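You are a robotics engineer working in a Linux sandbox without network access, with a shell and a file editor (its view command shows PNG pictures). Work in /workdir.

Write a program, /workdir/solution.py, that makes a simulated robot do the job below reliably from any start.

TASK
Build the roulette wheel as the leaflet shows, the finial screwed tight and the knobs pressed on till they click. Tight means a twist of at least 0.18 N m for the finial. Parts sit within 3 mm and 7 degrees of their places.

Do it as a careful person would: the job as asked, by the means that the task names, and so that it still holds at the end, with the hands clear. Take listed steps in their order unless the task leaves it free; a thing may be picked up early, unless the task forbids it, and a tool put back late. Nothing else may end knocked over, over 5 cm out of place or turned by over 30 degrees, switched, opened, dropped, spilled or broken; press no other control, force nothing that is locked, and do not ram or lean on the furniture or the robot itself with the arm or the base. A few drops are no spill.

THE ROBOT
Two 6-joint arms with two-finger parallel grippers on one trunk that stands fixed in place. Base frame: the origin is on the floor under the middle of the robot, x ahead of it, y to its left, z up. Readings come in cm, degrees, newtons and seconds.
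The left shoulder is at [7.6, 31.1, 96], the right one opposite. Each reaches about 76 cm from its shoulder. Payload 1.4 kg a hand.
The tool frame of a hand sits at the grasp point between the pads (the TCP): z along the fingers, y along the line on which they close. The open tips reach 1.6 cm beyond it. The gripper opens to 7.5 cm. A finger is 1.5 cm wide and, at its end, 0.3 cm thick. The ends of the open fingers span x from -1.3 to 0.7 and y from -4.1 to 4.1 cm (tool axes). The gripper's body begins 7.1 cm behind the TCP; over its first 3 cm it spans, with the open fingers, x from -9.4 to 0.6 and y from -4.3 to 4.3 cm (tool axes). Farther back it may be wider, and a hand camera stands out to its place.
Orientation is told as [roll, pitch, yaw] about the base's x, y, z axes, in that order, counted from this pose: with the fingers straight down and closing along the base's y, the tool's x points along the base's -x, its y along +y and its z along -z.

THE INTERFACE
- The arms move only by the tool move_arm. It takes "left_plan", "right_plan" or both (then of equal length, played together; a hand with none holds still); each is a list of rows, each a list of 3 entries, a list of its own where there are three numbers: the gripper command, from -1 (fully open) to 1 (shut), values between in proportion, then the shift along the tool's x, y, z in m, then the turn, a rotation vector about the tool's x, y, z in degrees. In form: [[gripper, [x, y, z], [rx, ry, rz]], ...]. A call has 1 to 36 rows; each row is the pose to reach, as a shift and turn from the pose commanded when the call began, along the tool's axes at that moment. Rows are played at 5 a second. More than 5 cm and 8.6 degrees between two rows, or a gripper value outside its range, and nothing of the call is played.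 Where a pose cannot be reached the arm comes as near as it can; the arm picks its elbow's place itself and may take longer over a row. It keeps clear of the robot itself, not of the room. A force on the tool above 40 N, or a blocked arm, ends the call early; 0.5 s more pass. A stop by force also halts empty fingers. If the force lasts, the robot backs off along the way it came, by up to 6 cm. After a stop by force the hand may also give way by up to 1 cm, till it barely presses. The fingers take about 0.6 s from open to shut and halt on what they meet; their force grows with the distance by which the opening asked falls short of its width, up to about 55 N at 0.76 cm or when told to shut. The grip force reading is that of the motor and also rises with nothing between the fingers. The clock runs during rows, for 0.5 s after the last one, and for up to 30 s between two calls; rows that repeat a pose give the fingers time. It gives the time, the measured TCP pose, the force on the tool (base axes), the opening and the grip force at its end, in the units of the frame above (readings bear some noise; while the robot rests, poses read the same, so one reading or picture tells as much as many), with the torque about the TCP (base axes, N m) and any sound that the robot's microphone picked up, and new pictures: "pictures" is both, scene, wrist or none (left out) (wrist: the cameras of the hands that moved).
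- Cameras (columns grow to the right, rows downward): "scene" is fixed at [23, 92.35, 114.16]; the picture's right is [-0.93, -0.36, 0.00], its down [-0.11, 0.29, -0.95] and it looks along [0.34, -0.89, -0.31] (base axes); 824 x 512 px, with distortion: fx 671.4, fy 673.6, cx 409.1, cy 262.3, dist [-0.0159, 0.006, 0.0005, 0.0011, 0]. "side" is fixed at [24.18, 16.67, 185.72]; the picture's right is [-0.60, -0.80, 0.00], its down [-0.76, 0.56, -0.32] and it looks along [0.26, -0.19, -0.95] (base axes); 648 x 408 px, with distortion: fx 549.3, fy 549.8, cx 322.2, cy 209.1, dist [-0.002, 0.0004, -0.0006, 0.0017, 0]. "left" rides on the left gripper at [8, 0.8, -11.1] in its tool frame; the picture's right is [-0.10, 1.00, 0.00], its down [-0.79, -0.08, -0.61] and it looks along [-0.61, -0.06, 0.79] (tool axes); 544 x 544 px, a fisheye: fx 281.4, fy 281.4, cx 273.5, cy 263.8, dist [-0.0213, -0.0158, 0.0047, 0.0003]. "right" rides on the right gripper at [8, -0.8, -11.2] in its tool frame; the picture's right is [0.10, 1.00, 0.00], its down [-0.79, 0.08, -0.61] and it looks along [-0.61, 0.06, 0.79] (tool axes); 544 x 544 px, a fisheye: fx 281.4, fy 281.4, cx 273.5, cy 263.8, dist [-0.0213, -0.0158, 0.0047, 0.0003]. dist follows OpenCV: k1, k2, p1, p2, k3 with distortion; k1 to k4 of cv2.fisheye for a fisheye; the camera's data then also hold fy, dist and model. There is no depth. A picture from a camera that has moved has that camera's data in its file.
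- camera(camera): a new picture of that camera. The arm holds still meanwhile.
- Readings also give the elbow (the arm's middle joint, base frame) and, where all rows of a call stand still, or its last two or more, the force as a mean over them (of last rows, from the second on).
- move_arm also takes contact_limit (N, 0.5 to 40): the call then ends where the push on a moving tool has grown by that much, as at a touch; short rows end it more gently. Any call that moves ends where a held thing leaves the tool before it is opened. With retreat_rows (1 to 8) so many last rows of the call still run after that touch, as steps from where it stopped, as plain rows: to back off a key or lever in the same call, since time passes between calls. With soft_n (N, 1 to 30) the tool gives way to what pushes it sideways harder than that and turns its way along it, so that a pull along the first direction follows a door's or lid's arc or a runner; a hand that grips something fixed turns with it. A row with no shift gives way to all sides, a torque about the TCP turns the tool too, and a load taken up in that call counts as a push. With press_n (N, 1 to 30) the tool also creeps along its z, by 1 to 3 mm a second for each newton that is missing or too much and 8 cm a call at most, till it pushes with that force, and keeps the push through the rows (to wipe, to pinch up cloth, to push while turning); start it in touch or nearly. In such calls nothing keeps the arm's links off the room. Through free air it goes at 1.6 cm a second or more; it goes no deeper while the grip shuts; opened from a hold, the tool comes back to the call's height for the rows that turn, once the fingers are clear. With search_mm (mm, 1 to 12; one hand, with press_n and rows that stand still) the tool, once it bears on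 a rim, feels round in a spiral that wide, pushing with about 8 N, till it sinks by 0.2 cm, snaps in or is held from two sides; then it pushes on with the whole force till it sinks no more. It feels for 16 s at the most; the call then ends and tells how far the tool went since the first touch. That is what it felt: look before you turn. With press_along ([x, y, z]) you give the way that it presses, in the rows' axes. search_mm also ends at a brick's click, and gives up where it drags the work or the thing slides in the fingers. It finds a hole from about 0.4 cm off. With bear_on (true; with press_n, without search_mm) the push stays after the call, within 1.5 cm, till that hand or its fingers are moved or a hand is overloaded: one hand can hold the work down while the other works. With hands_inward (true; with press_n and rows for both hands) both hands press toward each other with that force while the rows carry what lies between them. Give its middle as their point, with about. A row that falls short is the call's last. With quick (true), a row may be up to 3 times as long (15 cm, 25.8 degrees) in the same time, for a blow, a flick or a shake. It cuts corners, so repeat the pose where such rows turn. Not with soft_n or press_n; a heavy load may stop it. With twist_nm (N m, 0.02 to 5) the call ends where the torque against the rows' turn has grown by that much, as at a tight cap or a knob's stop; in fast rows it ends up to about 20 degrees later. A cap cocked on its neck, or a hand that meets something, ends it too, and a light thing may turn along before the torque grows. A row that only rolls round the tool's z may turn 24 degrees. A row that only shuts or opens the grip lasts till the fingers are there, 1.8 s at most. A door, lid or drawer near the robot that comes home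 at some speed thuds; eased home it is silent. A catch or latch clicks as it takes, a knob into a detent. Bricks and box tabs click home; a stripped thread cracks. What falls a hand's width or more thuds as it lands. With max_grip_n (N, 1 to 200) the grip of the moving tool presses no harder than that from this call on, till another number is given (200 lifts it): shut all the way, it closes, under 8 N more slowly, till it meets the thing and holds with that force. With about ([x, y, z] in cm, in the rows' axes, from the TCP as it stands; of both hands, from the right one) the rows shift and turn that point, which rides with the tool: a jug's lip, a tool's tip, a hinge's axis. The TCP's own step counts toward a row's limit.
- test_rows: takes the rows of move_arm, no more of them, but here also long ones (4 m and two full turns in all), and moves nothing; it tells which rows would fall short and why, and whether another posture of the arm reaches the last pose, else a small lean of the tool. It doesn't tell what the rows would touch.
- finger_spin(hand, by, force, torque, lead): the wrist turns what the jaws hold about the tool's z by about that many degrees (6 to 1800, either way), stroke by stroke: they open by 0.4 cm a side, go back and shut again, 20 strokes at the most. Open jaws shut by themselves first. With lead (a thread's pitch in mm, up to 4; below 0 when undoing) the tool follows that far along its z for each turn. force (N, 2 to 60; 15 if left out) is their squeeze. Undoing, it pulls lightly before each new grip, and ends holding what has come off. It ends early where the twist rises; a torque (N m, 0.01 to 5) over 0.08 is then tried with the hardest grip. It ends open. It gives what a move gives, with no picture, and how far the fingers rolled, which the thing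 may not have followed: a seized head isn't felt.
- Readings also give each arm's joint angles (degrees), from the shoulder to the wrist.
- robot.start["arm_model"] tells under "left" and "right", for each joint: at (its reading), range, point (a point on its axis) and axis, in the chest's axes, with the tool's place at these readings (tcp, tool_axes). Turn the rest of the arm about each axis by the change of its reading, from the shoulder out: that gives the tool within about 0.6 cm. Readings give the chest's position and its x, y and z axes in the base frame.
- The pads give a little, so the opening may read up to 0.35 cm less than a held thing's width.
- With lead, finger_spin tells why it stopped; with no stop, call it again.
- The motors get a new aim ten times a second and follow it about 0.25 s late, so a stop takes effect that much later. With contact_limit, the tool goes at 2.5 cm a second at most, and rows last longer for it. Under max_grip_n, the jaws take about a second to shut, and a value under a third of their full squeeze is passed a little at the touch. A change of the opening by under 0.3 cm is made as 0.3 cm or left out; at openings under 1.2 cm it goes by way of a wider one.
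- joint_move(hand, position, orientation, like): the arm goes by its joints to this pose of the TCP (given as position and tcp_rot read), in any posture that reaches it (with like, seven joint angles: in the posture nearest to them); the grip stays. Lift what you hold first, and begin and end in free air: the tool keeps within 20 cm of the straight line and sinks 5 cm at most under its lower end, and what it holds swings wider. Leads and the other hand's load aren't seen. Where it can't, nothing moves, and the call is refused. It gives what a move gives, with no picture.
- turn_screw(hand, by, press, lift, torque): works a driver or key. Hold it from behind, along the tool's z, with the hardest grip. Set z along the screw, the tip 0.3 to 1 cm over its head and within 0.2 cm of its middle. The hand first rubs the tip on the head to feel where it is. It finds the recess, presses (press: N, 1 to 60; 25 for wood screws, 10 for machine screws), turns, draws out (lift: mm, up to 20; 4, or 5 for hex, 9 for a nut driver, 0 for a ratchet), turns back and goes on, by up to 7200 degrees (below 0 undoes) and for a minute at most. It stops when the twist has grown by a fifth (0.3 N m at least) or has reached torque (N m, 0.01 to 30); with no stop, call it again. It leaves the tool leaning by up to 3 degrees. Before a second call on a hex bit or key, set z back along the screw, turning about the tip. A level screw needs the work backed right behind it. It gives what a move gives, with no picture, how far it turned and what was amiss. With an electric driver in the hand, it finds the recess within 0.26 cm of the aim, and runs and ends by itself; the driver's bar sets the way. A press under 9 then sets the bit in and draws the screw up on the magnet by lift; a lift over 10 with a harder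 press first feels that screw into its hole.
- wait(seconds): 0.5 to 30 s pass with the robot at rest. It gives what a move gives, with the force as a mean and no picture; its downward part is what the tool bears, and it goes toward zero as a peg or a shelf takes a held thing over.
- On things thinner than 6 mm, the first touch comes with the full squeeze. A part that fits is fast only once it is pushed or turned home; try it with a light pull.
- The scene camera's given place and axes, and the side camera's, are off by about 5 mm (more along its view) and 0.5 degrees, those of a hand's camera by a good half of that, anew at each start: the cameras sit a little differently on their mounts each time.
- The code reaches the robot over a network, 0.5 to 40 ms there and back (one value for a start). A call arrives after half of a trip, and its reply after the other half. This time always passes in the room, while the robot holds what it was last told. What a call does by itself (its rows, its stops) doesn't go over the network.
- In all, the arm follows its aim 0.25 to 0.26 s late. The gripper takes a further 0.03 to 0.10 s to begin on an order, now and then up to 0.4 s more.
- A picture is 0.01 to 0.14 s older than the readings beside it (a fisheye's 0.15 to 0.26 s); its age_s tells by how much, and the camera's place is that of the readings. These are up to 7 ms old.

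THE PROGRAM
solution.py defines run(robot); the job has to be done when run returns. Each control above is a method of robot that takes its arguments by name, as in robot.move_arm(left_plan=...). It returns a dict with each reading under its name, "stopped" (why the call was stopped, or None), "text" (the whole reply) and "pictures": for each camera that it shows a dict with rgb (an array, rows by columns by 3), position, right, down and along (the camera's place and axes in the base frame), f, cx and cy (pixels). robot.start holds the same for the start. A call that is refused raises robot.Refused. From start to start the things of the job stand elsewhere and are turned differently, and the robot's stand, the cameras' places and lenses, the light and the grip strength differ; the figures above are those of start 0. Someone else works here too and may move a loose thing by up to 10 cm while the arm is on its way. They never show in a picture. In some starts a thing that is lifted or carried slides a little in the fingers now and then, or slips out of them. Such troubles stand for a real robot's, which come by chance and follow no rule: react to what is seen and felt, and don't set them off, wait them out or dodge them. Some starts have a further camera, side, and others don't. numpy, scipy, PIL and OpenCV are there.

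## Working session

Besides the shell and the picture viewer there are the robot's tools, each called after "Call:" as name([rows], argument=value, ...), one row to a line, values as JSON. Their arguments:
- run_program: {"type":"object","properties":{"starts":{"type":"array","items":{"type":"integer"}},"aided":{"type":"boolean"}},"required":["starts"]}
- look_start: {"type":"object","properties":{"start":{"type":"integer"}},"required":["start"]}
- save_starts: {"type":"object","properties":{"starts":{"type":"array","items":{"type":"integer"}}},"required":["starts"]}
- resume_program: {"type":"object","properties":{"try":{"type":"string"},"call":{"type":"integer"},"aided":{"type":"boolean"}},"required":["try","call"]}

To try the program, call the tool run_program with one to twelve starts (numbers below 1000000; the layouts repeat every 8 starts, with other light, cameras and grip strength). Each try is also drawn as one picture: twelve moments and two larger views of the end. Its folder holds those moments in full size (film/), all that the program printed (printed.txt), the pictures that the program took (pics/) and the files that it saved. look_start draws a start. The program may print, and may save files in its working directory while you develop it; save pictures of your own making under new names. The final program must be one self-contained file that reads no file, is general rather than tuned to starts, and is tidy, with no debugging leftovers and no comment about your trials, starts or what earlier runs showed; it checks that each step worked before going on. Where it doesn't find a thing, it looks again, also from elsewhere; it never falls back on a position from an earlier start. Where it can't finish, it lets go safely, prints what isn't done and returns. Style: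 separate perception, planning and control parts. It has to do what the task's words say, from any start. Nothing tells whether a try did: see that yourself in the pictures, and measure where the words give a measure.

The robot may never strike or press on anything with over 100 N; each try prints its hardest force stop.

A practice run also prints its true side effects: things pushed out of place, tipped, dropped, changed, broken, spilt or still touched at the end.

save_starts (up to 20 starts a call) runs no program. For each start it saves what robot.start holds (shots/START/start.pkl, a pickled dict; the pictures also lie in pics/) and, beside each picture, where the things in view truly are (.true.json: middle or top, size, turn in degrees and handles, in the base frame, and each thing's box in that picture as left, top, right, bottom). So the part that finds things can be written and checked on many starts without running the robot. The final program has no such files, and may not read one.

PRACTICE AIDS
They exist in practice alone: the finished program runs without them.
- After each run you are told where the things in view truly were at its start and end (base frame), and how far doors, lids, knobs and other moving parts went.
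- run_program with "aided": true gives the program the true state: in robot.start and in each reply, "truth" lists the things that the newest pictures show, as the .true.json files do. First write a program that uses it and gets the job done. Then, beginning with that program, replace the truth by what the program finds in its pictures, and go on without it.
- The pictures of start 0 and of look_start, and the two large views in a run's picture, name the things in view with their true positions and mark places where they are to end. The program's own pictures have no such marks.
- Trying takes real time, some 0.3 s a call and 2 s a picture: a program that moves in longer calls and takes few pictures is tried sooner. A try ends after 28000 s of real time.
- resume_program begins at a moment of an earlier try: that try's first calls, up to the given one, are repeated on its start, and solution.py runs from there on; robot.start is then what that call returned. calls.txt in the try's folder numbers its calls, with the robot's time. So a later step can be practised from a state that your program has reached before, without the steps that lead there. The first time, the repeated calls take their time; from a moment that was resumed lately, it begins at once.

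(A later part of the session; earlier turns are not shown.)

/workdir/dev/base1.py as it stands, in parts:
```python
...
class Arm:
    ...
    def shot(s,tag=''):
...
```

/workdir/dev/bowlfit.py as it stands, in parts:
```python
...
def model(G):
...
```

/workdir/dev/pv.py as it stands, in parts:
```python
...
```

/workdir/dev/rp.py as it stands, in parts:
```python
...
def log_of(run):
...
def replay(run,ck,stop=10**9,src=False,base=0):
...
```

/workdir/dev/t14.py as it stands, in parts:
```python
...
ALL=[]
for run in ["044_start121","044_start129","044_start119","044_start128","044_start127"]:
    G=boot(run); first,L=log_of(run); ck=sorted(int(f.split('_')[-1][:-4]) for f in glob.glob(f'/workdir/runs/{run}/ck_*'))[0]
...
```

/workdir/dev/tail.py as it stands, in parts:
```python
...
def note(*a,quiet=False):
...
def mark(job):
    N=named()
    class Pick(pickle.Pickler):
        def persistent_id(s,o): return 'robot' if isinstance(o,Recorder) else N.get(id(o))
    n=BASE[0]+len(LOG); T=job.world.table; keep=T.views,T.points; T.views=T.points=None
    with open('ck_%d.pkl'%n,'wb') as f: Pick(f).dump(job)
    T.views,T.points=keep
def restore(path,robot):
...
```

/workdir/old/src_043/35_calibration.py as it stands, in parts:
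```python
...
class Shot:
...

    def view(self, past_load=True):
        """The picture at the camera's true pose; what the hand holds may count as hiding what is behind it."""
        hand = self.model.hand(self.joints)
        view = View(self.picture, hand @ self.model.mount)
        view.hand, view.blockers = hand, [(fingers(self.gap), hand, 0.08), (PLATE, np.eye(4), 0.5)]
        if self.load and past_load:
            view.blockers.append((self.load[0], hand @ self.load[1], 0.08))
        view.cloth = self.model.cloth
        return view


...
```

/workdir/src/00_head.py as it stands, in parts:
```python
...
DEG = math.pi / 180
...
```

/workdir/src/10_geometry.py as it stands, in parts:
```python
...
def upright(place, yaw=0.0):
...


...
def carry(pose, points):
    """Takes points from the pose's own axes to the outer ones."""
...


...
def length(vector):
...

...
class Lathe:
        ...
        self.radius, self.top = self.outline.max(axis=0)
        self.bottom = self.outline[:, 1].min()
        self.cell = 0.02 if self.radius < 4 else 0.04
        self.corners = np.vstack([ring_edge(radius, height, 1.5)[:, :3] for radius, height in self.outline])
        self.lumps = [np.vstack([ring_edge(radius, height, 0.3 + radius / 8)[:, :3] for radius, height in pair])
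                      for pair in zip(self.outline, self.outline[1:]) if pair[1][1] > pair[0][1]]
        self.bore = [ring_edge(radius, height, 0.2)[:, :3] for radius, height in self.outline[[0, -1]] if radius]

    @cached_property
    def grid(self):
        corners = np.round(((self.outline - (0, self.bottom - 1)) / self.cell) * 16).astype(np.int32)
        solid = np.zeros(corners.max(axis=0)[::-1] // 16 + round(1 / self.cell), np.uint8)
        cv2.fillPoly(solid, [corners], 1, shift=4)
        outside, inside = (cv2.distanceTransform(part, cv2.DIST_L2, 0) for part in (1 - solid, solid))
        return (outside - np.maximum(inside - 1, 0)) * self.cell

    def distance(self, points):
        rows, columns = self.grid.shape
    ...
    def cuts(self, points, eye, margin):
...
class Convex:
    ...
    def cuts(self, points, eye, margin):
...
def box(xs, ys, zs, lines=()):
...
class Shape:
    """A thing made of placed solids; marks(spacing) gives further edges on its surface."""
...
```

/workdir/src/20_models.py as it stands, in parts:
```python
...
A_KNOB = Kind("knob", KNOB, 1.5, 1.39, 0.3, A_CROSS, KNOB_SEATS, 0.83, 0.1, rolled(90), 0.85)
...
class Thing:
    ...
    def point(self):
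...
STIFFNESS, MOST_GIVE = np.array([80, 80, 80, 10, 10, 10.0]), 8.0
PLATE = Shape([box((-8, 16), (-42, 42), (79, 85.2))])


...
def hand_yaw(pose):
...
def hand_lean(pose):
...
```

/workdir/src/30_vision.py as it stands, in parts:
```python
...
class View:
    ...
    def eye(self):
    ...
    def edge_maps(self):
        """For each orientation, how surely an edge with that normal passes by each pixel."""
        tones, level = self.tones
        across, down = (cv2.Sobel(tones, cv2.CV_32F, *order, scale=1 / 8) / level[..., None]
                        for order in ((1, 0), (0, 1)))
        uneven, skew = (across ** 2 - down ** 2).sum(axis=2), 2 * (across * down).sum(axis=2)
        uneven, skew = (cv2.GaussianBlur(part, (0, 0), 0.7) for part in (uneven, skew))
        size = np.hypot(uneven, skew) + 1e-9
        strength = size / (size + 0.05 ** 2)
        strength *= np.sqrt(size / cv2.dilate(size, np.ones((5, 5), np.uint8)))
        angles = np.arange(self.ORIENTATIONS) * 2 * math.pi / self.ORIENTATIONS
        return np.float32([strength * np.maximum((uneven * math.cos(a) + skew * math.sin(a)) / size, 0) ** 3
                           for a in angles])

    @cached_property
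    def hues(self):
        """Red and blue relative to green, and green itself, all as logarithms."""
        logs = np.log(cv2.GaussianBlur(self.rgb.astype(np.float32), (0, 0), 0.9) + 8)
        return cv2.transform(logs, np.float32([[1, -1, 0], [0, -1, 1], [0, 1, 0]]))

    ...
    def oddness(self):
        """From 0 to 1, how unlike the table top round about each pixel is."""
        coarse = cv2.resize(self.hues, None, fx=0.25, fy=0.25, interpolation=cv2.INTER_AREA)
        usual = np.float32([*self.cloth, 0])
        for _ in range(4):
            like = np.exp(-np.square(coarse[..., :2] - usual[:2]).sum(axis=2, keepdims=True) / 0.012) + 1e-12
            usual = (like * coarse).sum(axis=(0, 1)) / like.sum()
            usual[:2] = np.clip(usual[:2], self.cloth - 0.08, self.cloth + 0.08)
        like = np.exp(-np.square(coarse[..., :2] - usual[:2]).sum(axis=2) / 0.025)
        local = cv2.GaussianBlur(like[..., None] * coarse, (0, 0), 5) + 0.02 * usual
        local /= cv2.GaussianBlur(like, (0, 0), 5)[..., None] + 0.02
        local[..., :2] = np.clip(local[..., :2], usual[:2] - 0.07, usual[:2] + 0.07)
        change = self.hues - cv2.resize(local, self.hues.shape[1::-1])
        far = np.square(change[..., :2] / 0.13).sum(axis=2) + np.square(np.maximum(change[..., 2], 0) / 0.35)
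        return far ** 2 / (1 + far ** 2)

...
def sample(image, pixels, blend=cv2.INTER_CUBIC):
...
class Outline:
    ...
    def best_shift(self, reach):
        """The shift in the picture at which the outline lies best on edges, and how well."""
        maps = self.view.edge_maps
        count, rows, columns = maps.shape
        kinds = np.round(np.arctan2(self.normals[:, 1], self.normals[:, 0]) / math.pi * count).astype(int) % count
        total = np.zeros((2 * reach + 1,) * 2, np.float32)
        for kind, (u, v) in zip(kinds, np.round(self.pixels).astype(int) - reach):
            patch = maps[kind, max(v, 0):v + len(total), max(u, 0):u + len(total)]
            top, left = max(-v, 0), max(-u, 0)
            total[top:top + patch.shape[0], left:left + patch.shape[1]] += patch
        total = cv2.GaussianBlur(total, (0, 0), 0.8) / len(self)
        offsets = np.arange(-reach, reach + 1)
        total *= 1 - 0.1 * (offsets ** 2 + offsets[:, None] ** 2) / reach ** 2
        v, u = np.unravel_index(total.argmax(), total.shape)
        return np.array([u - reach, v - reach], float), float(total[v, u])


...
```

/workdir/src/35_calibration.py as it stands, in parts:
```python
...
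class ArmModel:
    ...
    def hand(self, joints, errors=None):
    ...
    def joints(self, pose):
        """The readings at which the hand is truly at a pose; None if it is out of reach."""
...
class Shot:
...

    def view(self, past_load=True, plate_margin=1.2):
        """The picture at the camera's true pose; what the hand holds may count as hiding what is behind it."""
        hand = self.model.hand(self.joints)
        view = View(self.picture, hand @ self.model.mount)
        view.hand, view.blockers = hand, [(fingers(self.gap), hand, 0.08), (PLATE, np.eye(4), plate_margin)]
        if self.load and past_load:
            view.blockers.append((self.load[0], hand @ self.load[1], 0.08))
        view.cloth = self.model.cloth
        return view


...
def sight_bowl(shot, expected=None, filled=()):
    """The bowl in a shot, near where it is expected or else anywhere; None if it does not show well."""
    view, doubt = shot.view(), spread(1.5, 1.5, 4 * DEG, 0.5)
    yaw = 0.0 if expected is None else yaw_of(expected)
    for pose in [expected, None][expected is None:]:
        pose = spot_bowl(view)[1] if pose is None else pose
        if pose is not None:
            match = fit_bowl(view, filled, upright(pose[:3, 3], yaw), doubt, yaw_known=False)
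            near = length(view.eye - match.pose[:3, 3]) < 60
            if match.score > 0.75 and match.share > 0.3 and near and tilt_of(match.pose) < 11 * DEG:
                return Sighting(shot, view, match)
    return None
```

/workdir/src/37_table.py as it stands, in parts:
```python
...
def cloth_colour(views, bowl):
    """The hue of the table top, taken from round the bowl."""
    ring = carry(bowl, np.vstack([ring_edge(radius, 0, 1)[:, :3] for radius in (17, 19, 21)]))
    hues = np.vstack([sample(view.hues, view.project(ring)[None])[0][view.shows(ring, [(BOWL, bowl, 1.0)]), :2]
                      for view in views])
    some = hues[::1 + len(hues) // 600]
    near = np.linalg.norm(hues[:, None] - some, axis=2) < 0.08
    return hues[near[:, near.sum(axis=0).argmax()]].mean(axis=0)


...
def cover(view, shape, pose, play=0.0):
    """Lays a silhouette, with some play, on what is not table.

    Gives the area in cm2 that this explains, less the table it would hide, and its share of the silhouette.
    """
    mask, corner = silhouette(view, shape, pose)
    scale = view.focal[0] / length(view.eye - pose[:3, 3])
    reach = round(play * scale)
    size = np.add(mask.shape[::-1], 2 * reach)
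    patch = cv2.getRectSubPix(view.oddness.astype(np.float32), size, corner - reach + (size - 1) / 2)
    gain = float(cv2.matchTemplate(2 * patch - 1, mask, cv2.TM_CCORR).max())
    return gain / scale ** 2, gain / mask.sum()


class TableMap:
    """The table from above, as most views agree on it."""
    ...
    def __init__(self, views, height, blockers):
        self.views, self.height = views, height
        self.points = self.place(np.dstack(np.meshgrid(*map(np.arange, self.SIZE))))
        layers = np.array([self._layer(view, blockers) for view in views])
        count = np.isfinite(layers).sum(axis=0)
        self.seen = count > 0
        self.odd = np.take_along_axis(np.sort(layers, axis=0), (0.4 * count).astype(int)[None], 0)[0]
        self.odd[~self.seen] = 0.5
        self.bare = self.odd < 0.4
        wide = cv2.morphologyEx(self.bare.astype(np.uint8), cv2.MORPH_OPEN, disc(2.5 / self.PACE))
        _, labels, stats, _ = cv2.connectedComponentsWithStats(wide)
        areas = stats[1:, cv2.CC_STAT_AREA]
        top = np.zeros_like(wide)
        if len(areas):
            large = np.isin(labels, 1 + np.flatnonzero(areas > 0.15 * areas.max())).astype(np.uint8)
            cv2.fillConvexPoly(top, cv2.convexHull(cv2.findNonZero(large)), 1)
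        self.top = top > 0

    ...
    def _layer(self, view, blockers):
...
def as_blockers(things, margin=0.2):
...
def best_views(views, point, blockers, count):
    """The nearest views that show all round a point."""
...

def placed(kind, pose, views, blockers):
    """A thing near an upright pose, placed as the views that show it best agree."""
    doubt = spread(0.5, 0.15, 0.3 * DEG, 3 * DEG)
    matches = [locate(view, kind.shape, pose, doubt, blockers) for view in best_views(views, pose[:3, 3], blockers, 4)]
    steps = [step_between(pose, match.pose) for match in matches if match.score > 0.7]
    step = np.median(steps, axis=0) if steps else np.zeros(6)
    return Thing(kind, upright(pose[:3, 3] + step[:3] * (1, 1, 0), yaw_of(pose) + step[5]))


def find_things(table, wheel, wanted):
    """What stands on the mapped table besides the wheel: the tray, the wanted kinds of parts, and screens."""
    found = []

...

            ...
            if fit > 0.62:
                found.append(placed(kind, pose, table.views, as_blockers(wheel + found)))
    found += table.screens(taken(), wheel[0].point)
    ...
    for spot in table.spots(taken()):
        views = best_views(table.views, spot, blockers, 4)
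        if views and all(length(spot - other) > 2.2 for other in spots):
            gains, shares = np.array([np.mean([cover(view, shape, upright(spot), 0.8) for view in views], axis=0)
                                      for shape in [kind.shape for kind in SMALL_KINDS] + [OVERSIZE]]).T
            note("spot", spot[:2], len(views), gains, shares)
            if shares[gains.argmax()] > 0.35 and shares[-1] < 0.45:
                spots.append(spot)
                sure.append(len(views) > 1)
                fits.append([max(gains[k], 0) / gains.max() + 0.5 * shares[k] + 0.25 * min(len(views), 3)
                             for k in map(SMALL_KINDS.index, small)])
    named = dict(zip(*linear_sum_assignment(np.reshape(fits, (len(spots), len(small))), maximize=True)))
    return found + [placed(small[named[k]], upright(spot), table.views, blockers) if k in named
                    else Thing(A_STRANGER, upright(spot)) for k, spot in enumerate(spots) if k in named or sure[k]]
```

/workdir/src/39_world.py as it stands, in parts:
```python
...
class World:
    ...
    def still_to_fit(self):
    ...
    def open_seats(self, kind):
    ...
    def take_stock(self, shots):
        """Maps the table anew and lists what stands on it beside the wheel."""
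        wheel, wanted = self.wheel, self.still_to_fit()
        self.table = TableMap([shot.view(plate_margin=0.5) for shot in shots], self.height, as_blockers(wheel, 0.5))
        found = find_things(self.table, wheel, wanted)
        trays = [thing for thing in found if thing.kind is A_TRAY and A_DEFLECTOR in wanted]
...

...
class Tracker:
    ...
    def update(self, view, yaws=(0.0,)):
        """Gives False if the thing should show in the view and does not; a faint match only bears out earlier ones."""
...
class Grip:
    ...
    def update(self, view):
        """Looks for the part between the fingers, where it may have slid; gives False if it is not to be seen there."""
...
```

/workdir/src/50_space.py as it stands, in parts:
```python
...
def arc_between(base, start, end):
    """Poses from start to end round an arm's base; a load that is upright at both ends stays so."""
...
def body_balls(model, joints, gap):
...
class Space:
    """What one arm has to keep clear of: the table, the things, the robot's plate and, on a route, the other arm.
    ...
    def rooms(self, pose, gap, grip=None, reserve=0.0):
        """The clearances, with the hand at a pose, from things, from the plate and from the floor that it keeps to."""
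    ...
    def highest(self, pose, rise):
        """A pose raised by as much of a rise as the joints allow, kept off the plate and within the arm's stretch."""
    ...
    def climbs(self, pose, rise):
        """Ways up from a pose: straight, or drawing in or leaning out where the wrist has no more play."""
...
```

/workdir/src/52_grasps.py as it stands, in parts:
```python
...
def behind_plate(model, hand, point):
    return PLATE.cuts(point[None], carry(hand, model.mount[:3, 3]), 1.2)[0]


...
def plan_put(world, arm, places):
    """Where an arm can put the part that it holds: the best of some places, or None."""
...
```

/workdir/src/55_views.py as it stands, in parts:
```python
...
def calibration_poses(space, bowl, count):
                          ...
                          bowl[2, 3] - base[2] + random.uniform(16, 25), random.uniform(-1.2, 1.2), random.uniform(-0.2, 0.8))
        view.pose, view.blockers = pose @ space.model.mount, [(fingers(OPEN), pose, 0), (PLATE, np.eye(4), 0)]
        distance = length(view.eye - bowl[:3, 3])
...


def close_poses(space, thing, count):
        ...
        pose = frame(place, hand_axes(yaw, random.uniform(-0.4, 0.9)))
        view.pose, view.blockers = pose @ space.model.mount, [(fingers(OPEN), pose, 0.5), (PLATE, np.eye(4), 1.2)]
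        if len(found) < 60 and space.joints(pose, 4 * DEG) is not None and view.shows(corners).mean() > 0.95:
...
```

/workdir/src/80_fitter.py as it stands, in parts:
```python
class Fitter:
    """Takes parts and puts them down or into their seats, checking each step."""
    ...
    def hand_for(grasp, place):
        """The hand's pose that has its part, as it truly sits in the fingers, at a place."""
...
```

```bash
cd /workdir; python - <<'E'
import re
def sub(p,a,b):
    s=open(p).read(); assert a in s,(p,a); open(p,'w').write(s.replace(a,b))
sub('src/20_models.py','PLATE = Shape([box((-8, 16), (-42, 42), (79, 85.2))])','''PLATE = Shape([box((-8, 16), (-42, 42), (79, 85.2))])
PLATE_IN_SIGHT = (Shape([box((-8, 15.8), (-42, 42), (80, 86.3))]), np.eye(4), 0.45)''')
sub('src/35_calibration.py','def view(self, past_load=True, plate_margin=1.2):','def view(self, past_load=True):')
sub('src/35_calibration.py','(PLATE, np.eye(4), plate_margin)]','PLATE_IN_SIGHT]')
sub('src/39_world.py','shot.view(plate_margin=0.5)','shot.view()')
sub('src/55_views.py','(PLATE, np.eye(4), 0)]','PLATE_IN_SIGHT]')
sub('src/55_views.py','(PLATE, np.eye(4), 1.2)]','PLATE_IN_SIGHT]')
sub('src/52_grasps.py','return PLATE.cuts(point[None], carry(hand, model.mount[:3, 3]), 1.2)[0]','return PLATE_IN_SIGHT[0].cuts(point[None], carry(hand, model.mount[:3, 3]), 1.0)[0]')
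E
cd dev; cat > t15.py <<'E'
from rp import *
for run,ck in (('044_start121',649),('044_start129',688),('044_start129',692)):
    G,job,r=replay(run,ck,src=True); globals().update({k:v for k,v in G.items() if k[0]!='_'})
    arm=[a for a in job.arms if a.grip][0]; W=job.world
    g=plan_put(W,arm,W.open_seats(A_KNOB)); end=Space(W,arm).highest(Fitter.hand_for(g,g.thing.pose),3)
    S=Space(W,arm,margin=.3); o=arm.other; S.other_arm=body_balls(o.model,o.joints,o.gap)
    d=lambda p:(p[:3,3].round(1),round(hand_yaw(p)/DEG),round(hand_lean(p)/DEG),None if S.model.joints(p) is None else (S.model.joints(p)/DEG).round(0),S.rooms(p,arm.gap,arm.grip))
    print(run,arm.side,'\n start',*d(arm.hand),'\n end',*d(end),'\n other',o.hand[:3,3])
    for nm,p0 in (('s',arm.hand),('e',end)):
      for rise in (2,4,7,11):
        print(nm,rise,[np.min([S.rooms(p,arm.gap,arm.grip) for p in path[1:]],axis=0)[:2].round(1).tolist() for path in S.climbs(p0,rise)])
    for p in arc_between(S.model.base,S.highest(arm.hand,4),end)[::3]: print('   ',*d(p))
E
python t15.py
```

```text
<function run at 0x7f5b1a0cd940> right 
 start [20.2 18.3 78.7] -31 -15 [ 64.  60. -27.  55.  14.  99.] [1.88 0.93 2.12] 
 end [43.8 -8.6 90. ] -256 -15 [ 40.  50. -34.  80. -15. -60.] [ 1.03 22.94 13.44] 
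 other [28.89 49.15 98.79]
s 2 [[1.9, 0.9], [1.9, 0.1], [1.9, 0.9], [1.9, 0.9], [1.9, 0.8], [1.9, -0.9], [1.9, 0.6]]
s 4 [[1.9, 0.9], [1.9, 0.3], [1.9, 0.9], [1.9, 0.9], [1.9, 0.9], [1.9, -0.7], [1.9, 0.6]]
s 7 [[1.9, 0.9], [1.9, 0.3], [1.9, 0.9], [1.9, 0.9], [1.9, 0.9], [1.9, -0.4], [1.9, 0.9]]
s 11 [[1.9, 0.9], [1.9, 0.5], [-inf, -inf], [1.9, 0.9], [1.9, 0.9], [1.9, -0.0], [1.9, 0.9]]
e 2 [[1.2, 23.1], [1.2, 21.7], [-inf, -inf], [-inf, -inf], [1.2, 23.0], [1.2, 18.7], [1.2, 21.9]]
e 4 [[-inf, -inf], [1.2, 22.8], [-inf, -inf], [-inf, -inf], [1.2, 23.1], [1.2, 20.0], [1.2, 23.0]]
e 7 [[-inf, -inf], [-inf, -inf], [-inf, -inf], [-inf, -inf], [1.2, 23.1], [1.2, 22.1], [1.2, 23.1]]
e 11 [[-inf, -inf], [-inf, -inf], [-inf, -inf], [-inf, -inf], [-inf, -inf], [1.2, 23.1], [1.2, 23.1]]
    [21.5 17.6 83. ] -26 -15 [ 62.  59. -36.  66.  14.  92.] [3.   2.69 6.39]
    [25.2 15.4 83.8] -11 -15 [ 58.  74. -66.  87.  13.  72.] [-inf -inf -inf]
    [28.7 12.9 84.6] 4 -15 None [-inf -inf -inf]
    [31.8 10.2 85.4] 19 -15 None [-inf -inf -inf]
    [34.7  7.2 86.2] 34 -15 None [-inf -inf -inf]
    [37.3  4.1 87.1] 49 -15 None [-inf -inf -inf]
    [39.5  0.8 87.9] 64 -15 None [-inf -inf -inf]
    [41.4 -2.6 88.7] 79 -15 None [-inf -inf -inf]
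    [43.  -6.2 89.5] -266 -15 [ 41.  60. -51.  90. -13. -48.] [-inf -inf -inf]
<function run at 0x7f5b0b3ac360> right 
 start [20.2 18.5 78.7] -31 -15 [ 64.  60. -28.  55.  13. 100.] [2.28 0.91 2.28] 
 end [45.1 -9.  89.9] -257 -15 [ 38.  53. -40.  82. -15. -61.] [ 1.01 23.42 13.48] 
 other [29.07 49.17 99.12]
s 2 [[2.4, 0.9], [2.4, 0.1], [2.4, 0.9], [2.4, 0.9], [2.4, 0.7], [2.4, -0.9], [2.4, 0.6]]
s 4 [[2.4, 0.9], [2.4, 0.3], [2.4, 0.9], [2.4, 0.9], [2.4, 0.8], [2.4, -0.7], [2.4, 0.6]]
s 7 [[2.4, 0.9], [2.4, 0.3], [2.4, 0.9], [2.4, 0.9], [2.4, 0.9], [2.4, -0.4], [2.4, 0.9]]
s 11 [[2.4, 0.9], [2.4, 0.6], [-inf, -inf], [2.4, 0.9], [2.4, 0.9], [2.4, 0.0], [2.4, 0.9]]
e 2 [[-inf, -inf], [1.2, 22.8], [-inf, -inf], [-inf, -inf], [1.2, 23.6], [1.2, 19.8], [1.2, 23.1]]
e 4 [[-inf, -inf], [1.2, 23.6], [-inf, -inf], [-inf, -inf], [1.2, 23.6], [1.2, 21.0], [1.2, 23.6]]
e 7 [[-inf, -inf], [-inf, -inf], [-inf, -inf], [-inf, -inf], [1.2, 23.6], [1.2, 23.0], [1.2, 23.6]]
e 11 [[-inf, -inf], [-inf, -inf], [-inf, -inf], [-inf, -inf], [-inf, -inf], [1.2, 23.6], [1.2, 23.6]]
    [21.5 17.8 82.9] -27 -15 [ 62.  60. -37.  67.  13.  93.] [3.   2.68 6.54]
    [25.2 15.7 83.7] -12 -15 None [-inf -inf -inf]
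    [28.7 13.4 84.5] 2 -15 None [-inf -inf -inf]
    [32.  10.7 85.2] 17 -15 None [-inf -inf -inf]
    [35.   7.9 86. ] 31 -15 None [-inf -inf -inf]
    [37.6  4.8 86.8] 45 -15 None [-inf -inf -inf]
    [40.   1.6 87.6] 60 -15 None [-inf -inf -inf]
    [42.  -1.8 88.3] 74 -15 None [-inf -inf -inf]
    [43.8 -5.4 89.1] 89 -15 None [-inf -inf -inf]
    [45.1 -9.  89.9] -257 -15 [ 38.  53. -40.  82. -15. -61.] [ 1.01 23.42 13.48]
<function run at 0x7f5b09ff5580> right 
 start [19.9 18.  86.4] -31 -15 [ 64.  55. -35.  69.  13. 100.] [ 3.    0.86 10.02] 
 end [45.1 -9.  89.9] -257 -15 [ 38.  53. -40.  82. -15. -61.] [ 1.01 23.42 13.48] 
 other [29.04 49.16 99.12]
s 2 [[3.0, 0.9], [3.0, 0.9], [-inf, -inf], [3.0, 0.9], [3.0, 0.9], [3.0, 0.3], [3.0, 0.9]]
s 4 [[3.0, 0.9], [3.0, 0.9], [-inf, -inf], [3.0, 0.9], [3.0, 0.9], [3.0, 0.9], [3.0, 0.9]]
s 7 [[-inf, -inf], [3.0, 0.9], [-inf, -inf], [-inf, -inf], [3.0, 0.9], [3.0, 0.9], [3.0, 0.9]]
s 11 [[-inf, -inf], [-inf, -inf], [-inf, -inf], [-inf, -inf], [3.0, 0.9], [3.0, 0.9], [3.0, 0.9]]
e 2 [[-inf, -inf], [1.2, 22.8], [-inf, -inf], [-inf, -inf], [1.2, 23.6], [1.2, 19.8], [1.2, 23.1]]
e 4 [[-inf, -inf], [1.2, 23.6], [-inf, -inf], [-inf, -inf], [1.2, 23.6], [1.2, 21.0], [1.2, 23.6]]
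e 7 [[-inf, -inf], [-inf, -inf], [-inf, -inf], [-inf, -inf], [1.2, 23.6], [1.2, 23.0], [1.2, 23.6]]
e 11 [[-inf, -inf], [-inf, -inf], [-inf, -inf], [-inf, -inf], [-inf, -inf], [1.2, 23.6], [1.2, 23.6]]
    [21.2 17.4 90.4] -26 -15 [ 62.  59. -51.  84.  13.  93.] [ 3.    4.09 14.  ]
    [25.1 15.3 90.3] -11 -15 None [-inf -inf -inf]
    [28.8 12.9 90.3] 4 -15 None [-inf -inf -inf]
    [32.1 10.2 90.2] 19 -15 None [-inf -inf -inf]
    [35.2  7.2 90.2] 33 -15 None [-inf -inf -inf]
    [37.9  4.1 90.1] 48 -15 None [-inf -inf -inf]
    [40.4  0.7 90. ] 63 -15 None [-inf -inf -inf]
    [42.4 -2.8 90. ] 78 -15 None [-inf -inf -inf]
    [44.2 -6.5 89.9] -267 -15 [ 40.  65. -63.  96. -14. -48.] [-inf -inf -inf]
```

```bash
cd /workdir; cat > dev/ed.py <<'E'
def sub(p,a,b):
    import glob
    p=glob.glob('/workdir/src/'+p+'*')[0]; s=open(p).read(); assert s.count(a)==1,(p,s.count(a),a); open(p,'w').write(s.replace(a,b))
E
python - <<'E'
exec(open('/workdir/dev/ed.py').read())
sub('30','''        return np.float32([strength * np.maximum((uneven * math.cos(a) + skew * math.sin(a)) / size, 0) ** 3
                           for a in angles])''','''        return np.array([np.uint8(255 * strength * np.maximum((uneven * math.cos(a) + skew * math.sin(a)) / size, 0) ** 3)
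                         for a in angles])''')
sub('30','"""For each orientation, how surely an edge with that normal passes by each pixel."""','"""For each orientation, from 0 to 255, how surely an edge with that normal passes by each pixel."""')
sub('30','total = cv2.GaussianBlur(total, (0, 0), 0.8) / len(self)','total = cv2.GaussianBlur(total, (0, 0), 0.8) / (255 * len(self))')
sub('30','''    @cached_property
    def hues(self):''','''    def hues(self):''')
sub('30','''        coarse = cv2.resize(self.hues, None,''','''        hues = self.hues()
        coarse = cv2.resize(hues, None,''')
sub('30','change = self.hues - cv2.resize(local, self.hues.shape[1::-1])','change = hues - cv2.resize(local, hues.shape[1::-1])')
sub('30','return far ** 2 / (1 + far ** 2)','return np.float32(far ** 2 / (1 + far ** 2))')
sub('37','sample(view.hues, ','sample(view.hues(), ')
sub('37','view.oddness.astype(np.float32)','view.oddness')
sub('37','self.views, self.height = views, height','self.height = height')
sub('37','layers = np.array([self._layer(view, blockers) for view in views])','layers = np.array([self._layer(view, blockers) for view in views], np.float32)')
sub('37','def find_things(table, wheel, wanted):','def find_things(table, views, wheel, wanted):')
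sub('37','placed(kind, pose, table.views,','placed(kind, pose, views,')
sub('37','''        views = best_views(table.views, spot, blockers, 4)
        if views and all(length(spot - other) > 2.2 for other in spots):
            gains, shares = np.array([np.mean([cover(view, shape, upright(spot), 0.8) for view in views], axis=0)''','''        best = best_views(views, spot, blockers, 4)
        if best and all(length(spot - other) > 2.2 for other in spots):
            gains, shares = np.array([np.mean([cover(view, shape, upright(spot), 0.8) for view in best], axis=0)''')
sub('37','note("spot", spot[:2], len(views),','note("spot", spot[:2], len(best),')
sub('37','sure.append(len(views) > 1)','sure.append(len(best) > 1)')
sub('37','0.25 * min(len(views), 3)','0.25 * min(len(best), 3)')
sub('37','upright(spot), table.views, blockers)','upright(spot), views, blockers)')
sub('39','''        wheel, wanted = self.wheel, self.still_to_fit()
        self.table = TableMap([shot.view() for shot in shots], self.height, as_blockers(wheel, 0.5))
        found = find_things(self.table, wheel, wanted)''','''        wheel, wanted, views = self.wheel, self.still_to_fit(), [shot.view() for shot in shots]
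        self.table = TableMap(views, self.height, as_blockers(wheel, 0.5))
        found = find_things(self.table, views, wheel, wanted)''')
E
sed -i 's/keep=T.views,T.points; T.views=T.points=None/keep=T.points; T.points=None/; s/T.views,T.points=keep/T.points=keep/' dev/tail.py; cd dev; python mem.py
```

```text
base 125
after 41 peak 172 17.02304196357727 20
```

```bash
cd /workdir; w(){ awk -v a=$2 -v b=$3 '{n=substr($1,2)+0; if(n>=a&&n<=b)print}' runs/$1/notes.txt | grep -v -E "\] (spot|large|hole)" | cut -c1-170; }; declare -f w > dev/w.sh; w 044_start121 97 138; echo; w 044_start127 400 425; echo;  w 044_start129 425 460
```

```text
[97 946s] see bowl 0.71 0.40 [-0.08  0.02 -0.04  0.1  -0.    0.14]
[97 946s] confirm deflector 0.90 1.00 [ 0.01 -0.02  0.12 -0.   -0.45  0.29]
[97 947s] PLAN deflector right 5.1 lean 40 yaws -47 -269 [ 59.28 -29.28] [46.52 15.43 77.49]
[100 951s] see tray 0.99 0.66 [-0.27  0.02  0.12 -0.14  0.41 -0.91]
[100 951s] see deflector 0.89 1.00 [-0.    0.05  0.06 -0.14  0.14 -0.03]
[102 954s] see deflector 0.93 1.00 [ 0.11 -0.02 -0.09 -0.24 -0.07 -0.55]
[104 956s] see deflector 0.92 1.00 [-0.01 -0.   -0.03 -0.14 -0.13 -0.04]
[105 957s] closed deflector 1.07 [ 0.02 -0.    0.06]
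[107 960s] held 0.91 0.73 [-0.01 -0.01  0.01 -0.23  0.61 -0.45]
[110 966s] held 0.85 0.71 [ 0.   -0.02  0.01  0.05  0.38 -0.26]
[110 967s] see bowl 0.89 0.39 [-0.19  0.29  0.07 -0.03  0.55  0.23]
[113 971s] held 0.75 0.71 [ 0.   -0.01  0.01  0.01  0.67  0.31]
[113 971s] see bowl 0.81 0.37 [ 0.05 -0.05 -0.09  0.06  0.1  -0.02]
[116 976s] enter deflector 0.86 [-0.01  0.08] 5
[117 980s] enter deflector 0.89 [-0.04 -0.03] 4
[118 985s] enter deflector 0.91 [ 0.02 -0.13] 3
[119 989s] enter deflector 0.89 [ 0.36 -0.06] 2
[120 994s] enter deflector 0.83 [-0.07 -0.23] 1
[121 998s] enter deflector 0.57 [ 0.58 -0.34] 0
[122 999s] enter deflector 0.56 [ 0.57 -0.21] 0
[122 999s] TROUBLE the deflector does not go into its seat seat:2332 <put:2298 <fetch:2631 <advance:2613 <build:2595
[127 1006s] held 0.82 0.74 [-0.   -0.02  0.01 -0.16  0.92 -0.4 ]
[127 1007s] see bowl 0.80 0.67 [-0.08 -0.09 -0.03  0.06  0.65 -0.46]
[129 1010s] held 0.88 0.74 [-0.01 -0.03  0.01 -0.04  0.72  0.25]
[129 1010s] see bowl 0.76 0.66 [-0.08  0.06 -0.09 -0.19  0.11  0.1 ]
[131 1013s] enter deflector 0.84 [0.04 0.05] 5
[132 1017s] enter deflector 0.67 [0.11 0.05] 4
[133 1021s] enter deflector 0.31 [0.08 0.1 ] 3
[134 1023s] entered deflector -0.02 [0.02 0.01] 3
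[138 1027s] see bowl 0.75 0.64 [-0.01 -0.08  0.03 -0.11  0.07 -0.08]
[138 1027s] confirm deflector 0.93 1.00 [-0.01  0.04  0.06 -0.25  0.27  0.06]
[138 1027s] PLAN deflector right 5.0 lean 40 yaws -48 -270 [ 62.77 -25.9 ] [46.25 15.63 77.35]

[402 1384s] see finial 0.91 0.82 [-0.06  0.09  0.32 -0.02  0.31  0.  ]
[404 1386s] see finial 0.90 0.70 [ 0.05  0.01 -0.04 -0.14  0.23  0.01]
[406 1388s] see finial 0.88 0.66 [-0.01 -0.02  0.14  0.09  0.44 -0.12]
[407 1389s] closed finial 2.46 [-0.05 -0.06 -0.23]
[409 1392s] held 0.87 0.56 [-0.02  0.03  0.02 -0.64  1.59 -0.35]
[412 1398s] held 0.76 0.82 [ 0.09 -0.   -0.03 -0.47  2.96 -0.25]
[412 1398s] see rotor 0.90 0.62 [-0.13  0.21  0.1  -0.04  0.02 -0.  ]
[414 1401s] held 0.85 0.86 [-0.05  0.03  0.06 -0.65  1.37 -0.36]
[414 1401s] see rotor 0.92 0.54 [ 0.03  0.01 -0.01  0.11  0.2  -0.01]
[416 1406s] entered finial -0.06 [ 0.06 -0.03] 5
[421 1415s] see rotor 0.93 0.60 [ 0.31 -0.06 -0.07  0.33 -0.14 -0.04]
[421 1415s] confirm finial 0.77 1.00 [-0.13  0.29  0.33  2.51 -0.85  0.02]
[421 1415s] NOT SEATED
[421 1415s] stroke right 10.00 60.86 -69.14
[424 1419s] see finial 0.89 1.00 [ 0.11 -0.2  -0.12 -0.41  0.3  -0.  ]

[426 1452s] held 0.88 0.62 [ 0.03  0.02 -0.05  0.44  0.34 -0.27]
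[426 1452s] see rotor 0.89 0.73 [-0.01 -0.36  0.16 -0.3  -0.   -0.01]
[428 1455s] held 0.88 0.62 [ 0.01  0.01 -0.01  0.24  0.36 -0.29]
[428 1455s] see rotor 0.92 0.73 [ 0.08  0.13 -0.03  0.06  0.1   0.03]
[430 1460s] enter cross 1.88 [ 0. -0.] 5
[431 1463s] entered cross 0.11 [-0.04  0.07] 5
[435 1468s] see rotor 0.93 0.69 [ 0.05  0.01  0.01 -0.11 -0.01 -0.01]
[435 1468s] confirm cross 0.85 0.73 [-0.04  0.07  0.13  0.62  0.13  0.13]
[435 1468s] PLAN finial right 1.6 lean 10 yaws -265 34 [23.09  7.41] [43.81 -4.68 86.25]
[439 1475s] see finial 0.90 1.00 [-0.24  0.08  0.02  0.24  0.14 -0.01]
[441 1477s] see finial 0.93 1.00 [ 0.03 -0.03  0.04  0.17  0.15  0.06]
[443 1479s] see finial 0.94 1.00 [-0.1  -0.04 -0.    0.03  0.28  0.16]
[444 1480s] closed finial 2.48 [0.03 0.08 0.06]
[446 1483s] held 0.53 0.79 [ 0.19  0.04  0.11  1.26 -1.28 -0.2 ]
[446 1483s] SLID 0.90 0.84 [ 0.33  0.14  1.68 -2.76 -0.46  0.67]
[449 1488s] held 0.88 0.84 [-0.    0.02 -0.01 -0.65 -0.25  0.11]
[449 1488s] see rotor 0.93 0.67 [ 0.03  0.07 -0.15  0.5  -0.28 -0.  ]
[451 1491s] held 0.92 0.84 [-0.02  0.03  0.04 -0.63  0.02  0.1 ]
[451 1491s] see rotor 0.95 0.67 [-0.05  0.08 -0.01  0.12 -0.04  0.03]
[453 1496s] entered finial 0.10 [0.08 0.08] 5
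[458 1505s] see rotor 0.96 0.66 [ 0.05  0.03 -0.03 -0.39  0.45  0.02]
[458 1505s] confirm finial 0.85 1.00 [-0.01  0.02  0.18 -0.   -0.46 -0.  ]
[458 1506s] stroke right 10.00 98.98 -31.02
```

```bash
cd /workdir; python dev/pv.py 044_start129 z 443 446 451 720 723 731; python - <<'E'
import sys; sys.path.insert(0,'/workdir/dev')
from rp import *
f,L=log_of('044_start129')
for i in list(range(442,456))+list(range(719,733)):
    n,kw,r=L[i-1]
    if n!='camera': print(i,r['right_position'],r['right_finger_gap'],r['right_grasp_force'],r.get('heard'))
E
. dev/w.sh; w 044_start129 716 760
```

```text
442 [23.23, 7.55, 76.59] 4.06 0.0 None
444 [23.25, 7.53, 76.59] 2.48 51.2 None
445 [23.28, 7.26, 78.57] 1.05 50.9 None
447 [44.27, -4.65, 93.18] 1.05 51.4 None
448 [44.1, -4.69, 92.39] 1.05 50.9 None
450 [44.13, -4.65, 91.05] 1.05 51.0 None
452 [44.18, -4.68, 90.59] 1.05 51.4 None
453 [44.21, -4.62, 89.89] 1.05 51.2 None
454 [44.55, -4.74, 89.73] 1.05 51.2 None
455 [44.52, -4.75, 89.74] 1.05 51.2 None
719 [45.58, -9.27, 89.76] 1.33 50.9 None
720 [45.58, -9.13, 89.69] 1.33 50.9 None
722 [45.79, -9.07, 88.48] 1.33 50.8 None
724 [46.08, -9.16, 87.54] 1.33 50.8 None
725 [46.04, -9.16, 87.52] 1.33 51.0 None
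726 [46.0, -9.13, 87.78] 1.33 51.0 None
727 [46.1, -9.08, 87.8] 1.33 50.7 None
728 [46.25, -9.04, 87.45] 1.33 50.7 None
729 [46.24, -9.21, 87.46] 1.33 51.0 None
730 [45.98, -8.98, 87.99] 1.33 50.9 None
732 [45.83, -9.0, 87.6] 1.33 50.9 None
[716 2036s] closed knob 1.33 [-0.    0.11  0.19]
[718 2039s] held 0.94 0.43 [-0.12 -0.02 -0.07 -0.11  0.3   0.01]
[721 2045s] held 0.90 0.43 [-0.13 -0.01 -0.02 -0.04 -0.57  0.  ]
[721 2045s] see cross 0.90 0.51 [ 0.05  0.07 -0.13  0.37 -0.1   0.14]
[723 2048s] held 0.77 0.40 [-0.04  0.02 -0.06 -0.25  0.62  0.03]
[723 2048s] SLID 0.85 0.40 [ 0.13  0.01 -0.31 -0.13  1.16  0.01]
[723 2048s] see cross 0.87 0.51 [ 0.04 -0.06 -0.01  0.03 -0.05 -0.06]
[728 2059s] enter knob 1.06 [ 0.2  -0.01] 1
[729 2067s] enter knob 1.07 [ 0.19 -0.18] 0
[731 2071s] held 0.78 0.43 [-0.07 -0.02  0.04 -0.18 -1.27  0.02]
[731 2071s] SLID 0.94 0.43 [-0.3  -0.02  0.28 -0.05 -4.76  0.  ]
[731 2071s] see cross 0.87 0.52 [-0.05  0.05  0.01  0.01 -0.01 -0.24]
[734 2078s] enter knob 0.82 [ 0.09 -0.04] 1
[735 2086s] enter knob 0.76 [ 0.27 -0.14] 0
[737 2090s] held 0.98 0.43 [-0.    0.01  0.01 -0.11 -0.19  0.  ]
[737 2090s] see cross 0.87 0.46 [-0.01 -0.02 -0.07  0.07  0.11 -0.57]
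[741 2100s] enter knob 0.45 [ 0.05 -0.05] 1
[742 2103s] entered knob 0.22 [0.05 0.05] 1
[743 2105s] press 3 26.06 [-0.01  0.03  0.17  0.01 -0.16  0.13] 
[744 2108s] press 6 26.06 [ 0.13 -0.33  0.02  1.41  0.44 -0.04] 
[745 2111s] press 9 26.06 [ 0.2  -0.57 -0.15  3.96  1.41  0.13] 
[746 2114s] press 13 26.06 [ 0.17 -0.57 -0.28  4.13  1.28  0.24] 
[747 2117s] HEARD snap
[747 2117s] press 16 26.06 [ 0.21 -0.57 -0.41  4.23  1.32  0.24] snap
[753 2127s] see cross 0.87 0.34 [ 0.01  0.06 -0.07  0.07  0.11  0.88]
[753 2127s] confirm knob 0.98 1.00 [-0.01 -0.08  0.13 -1.05 -0.43 -0.  ]
[753 2128s] spin right 165.43 165.43 10.00
[756 2132s] see finial 0.83 1.00 [ 0.03  0.04  0.15  0.45 -0.1  -0.  ]
[759 2135s] see finial 0.74 1.00 [-0.01  0.03 -0.    0.47 -0.19 -0.01]
```

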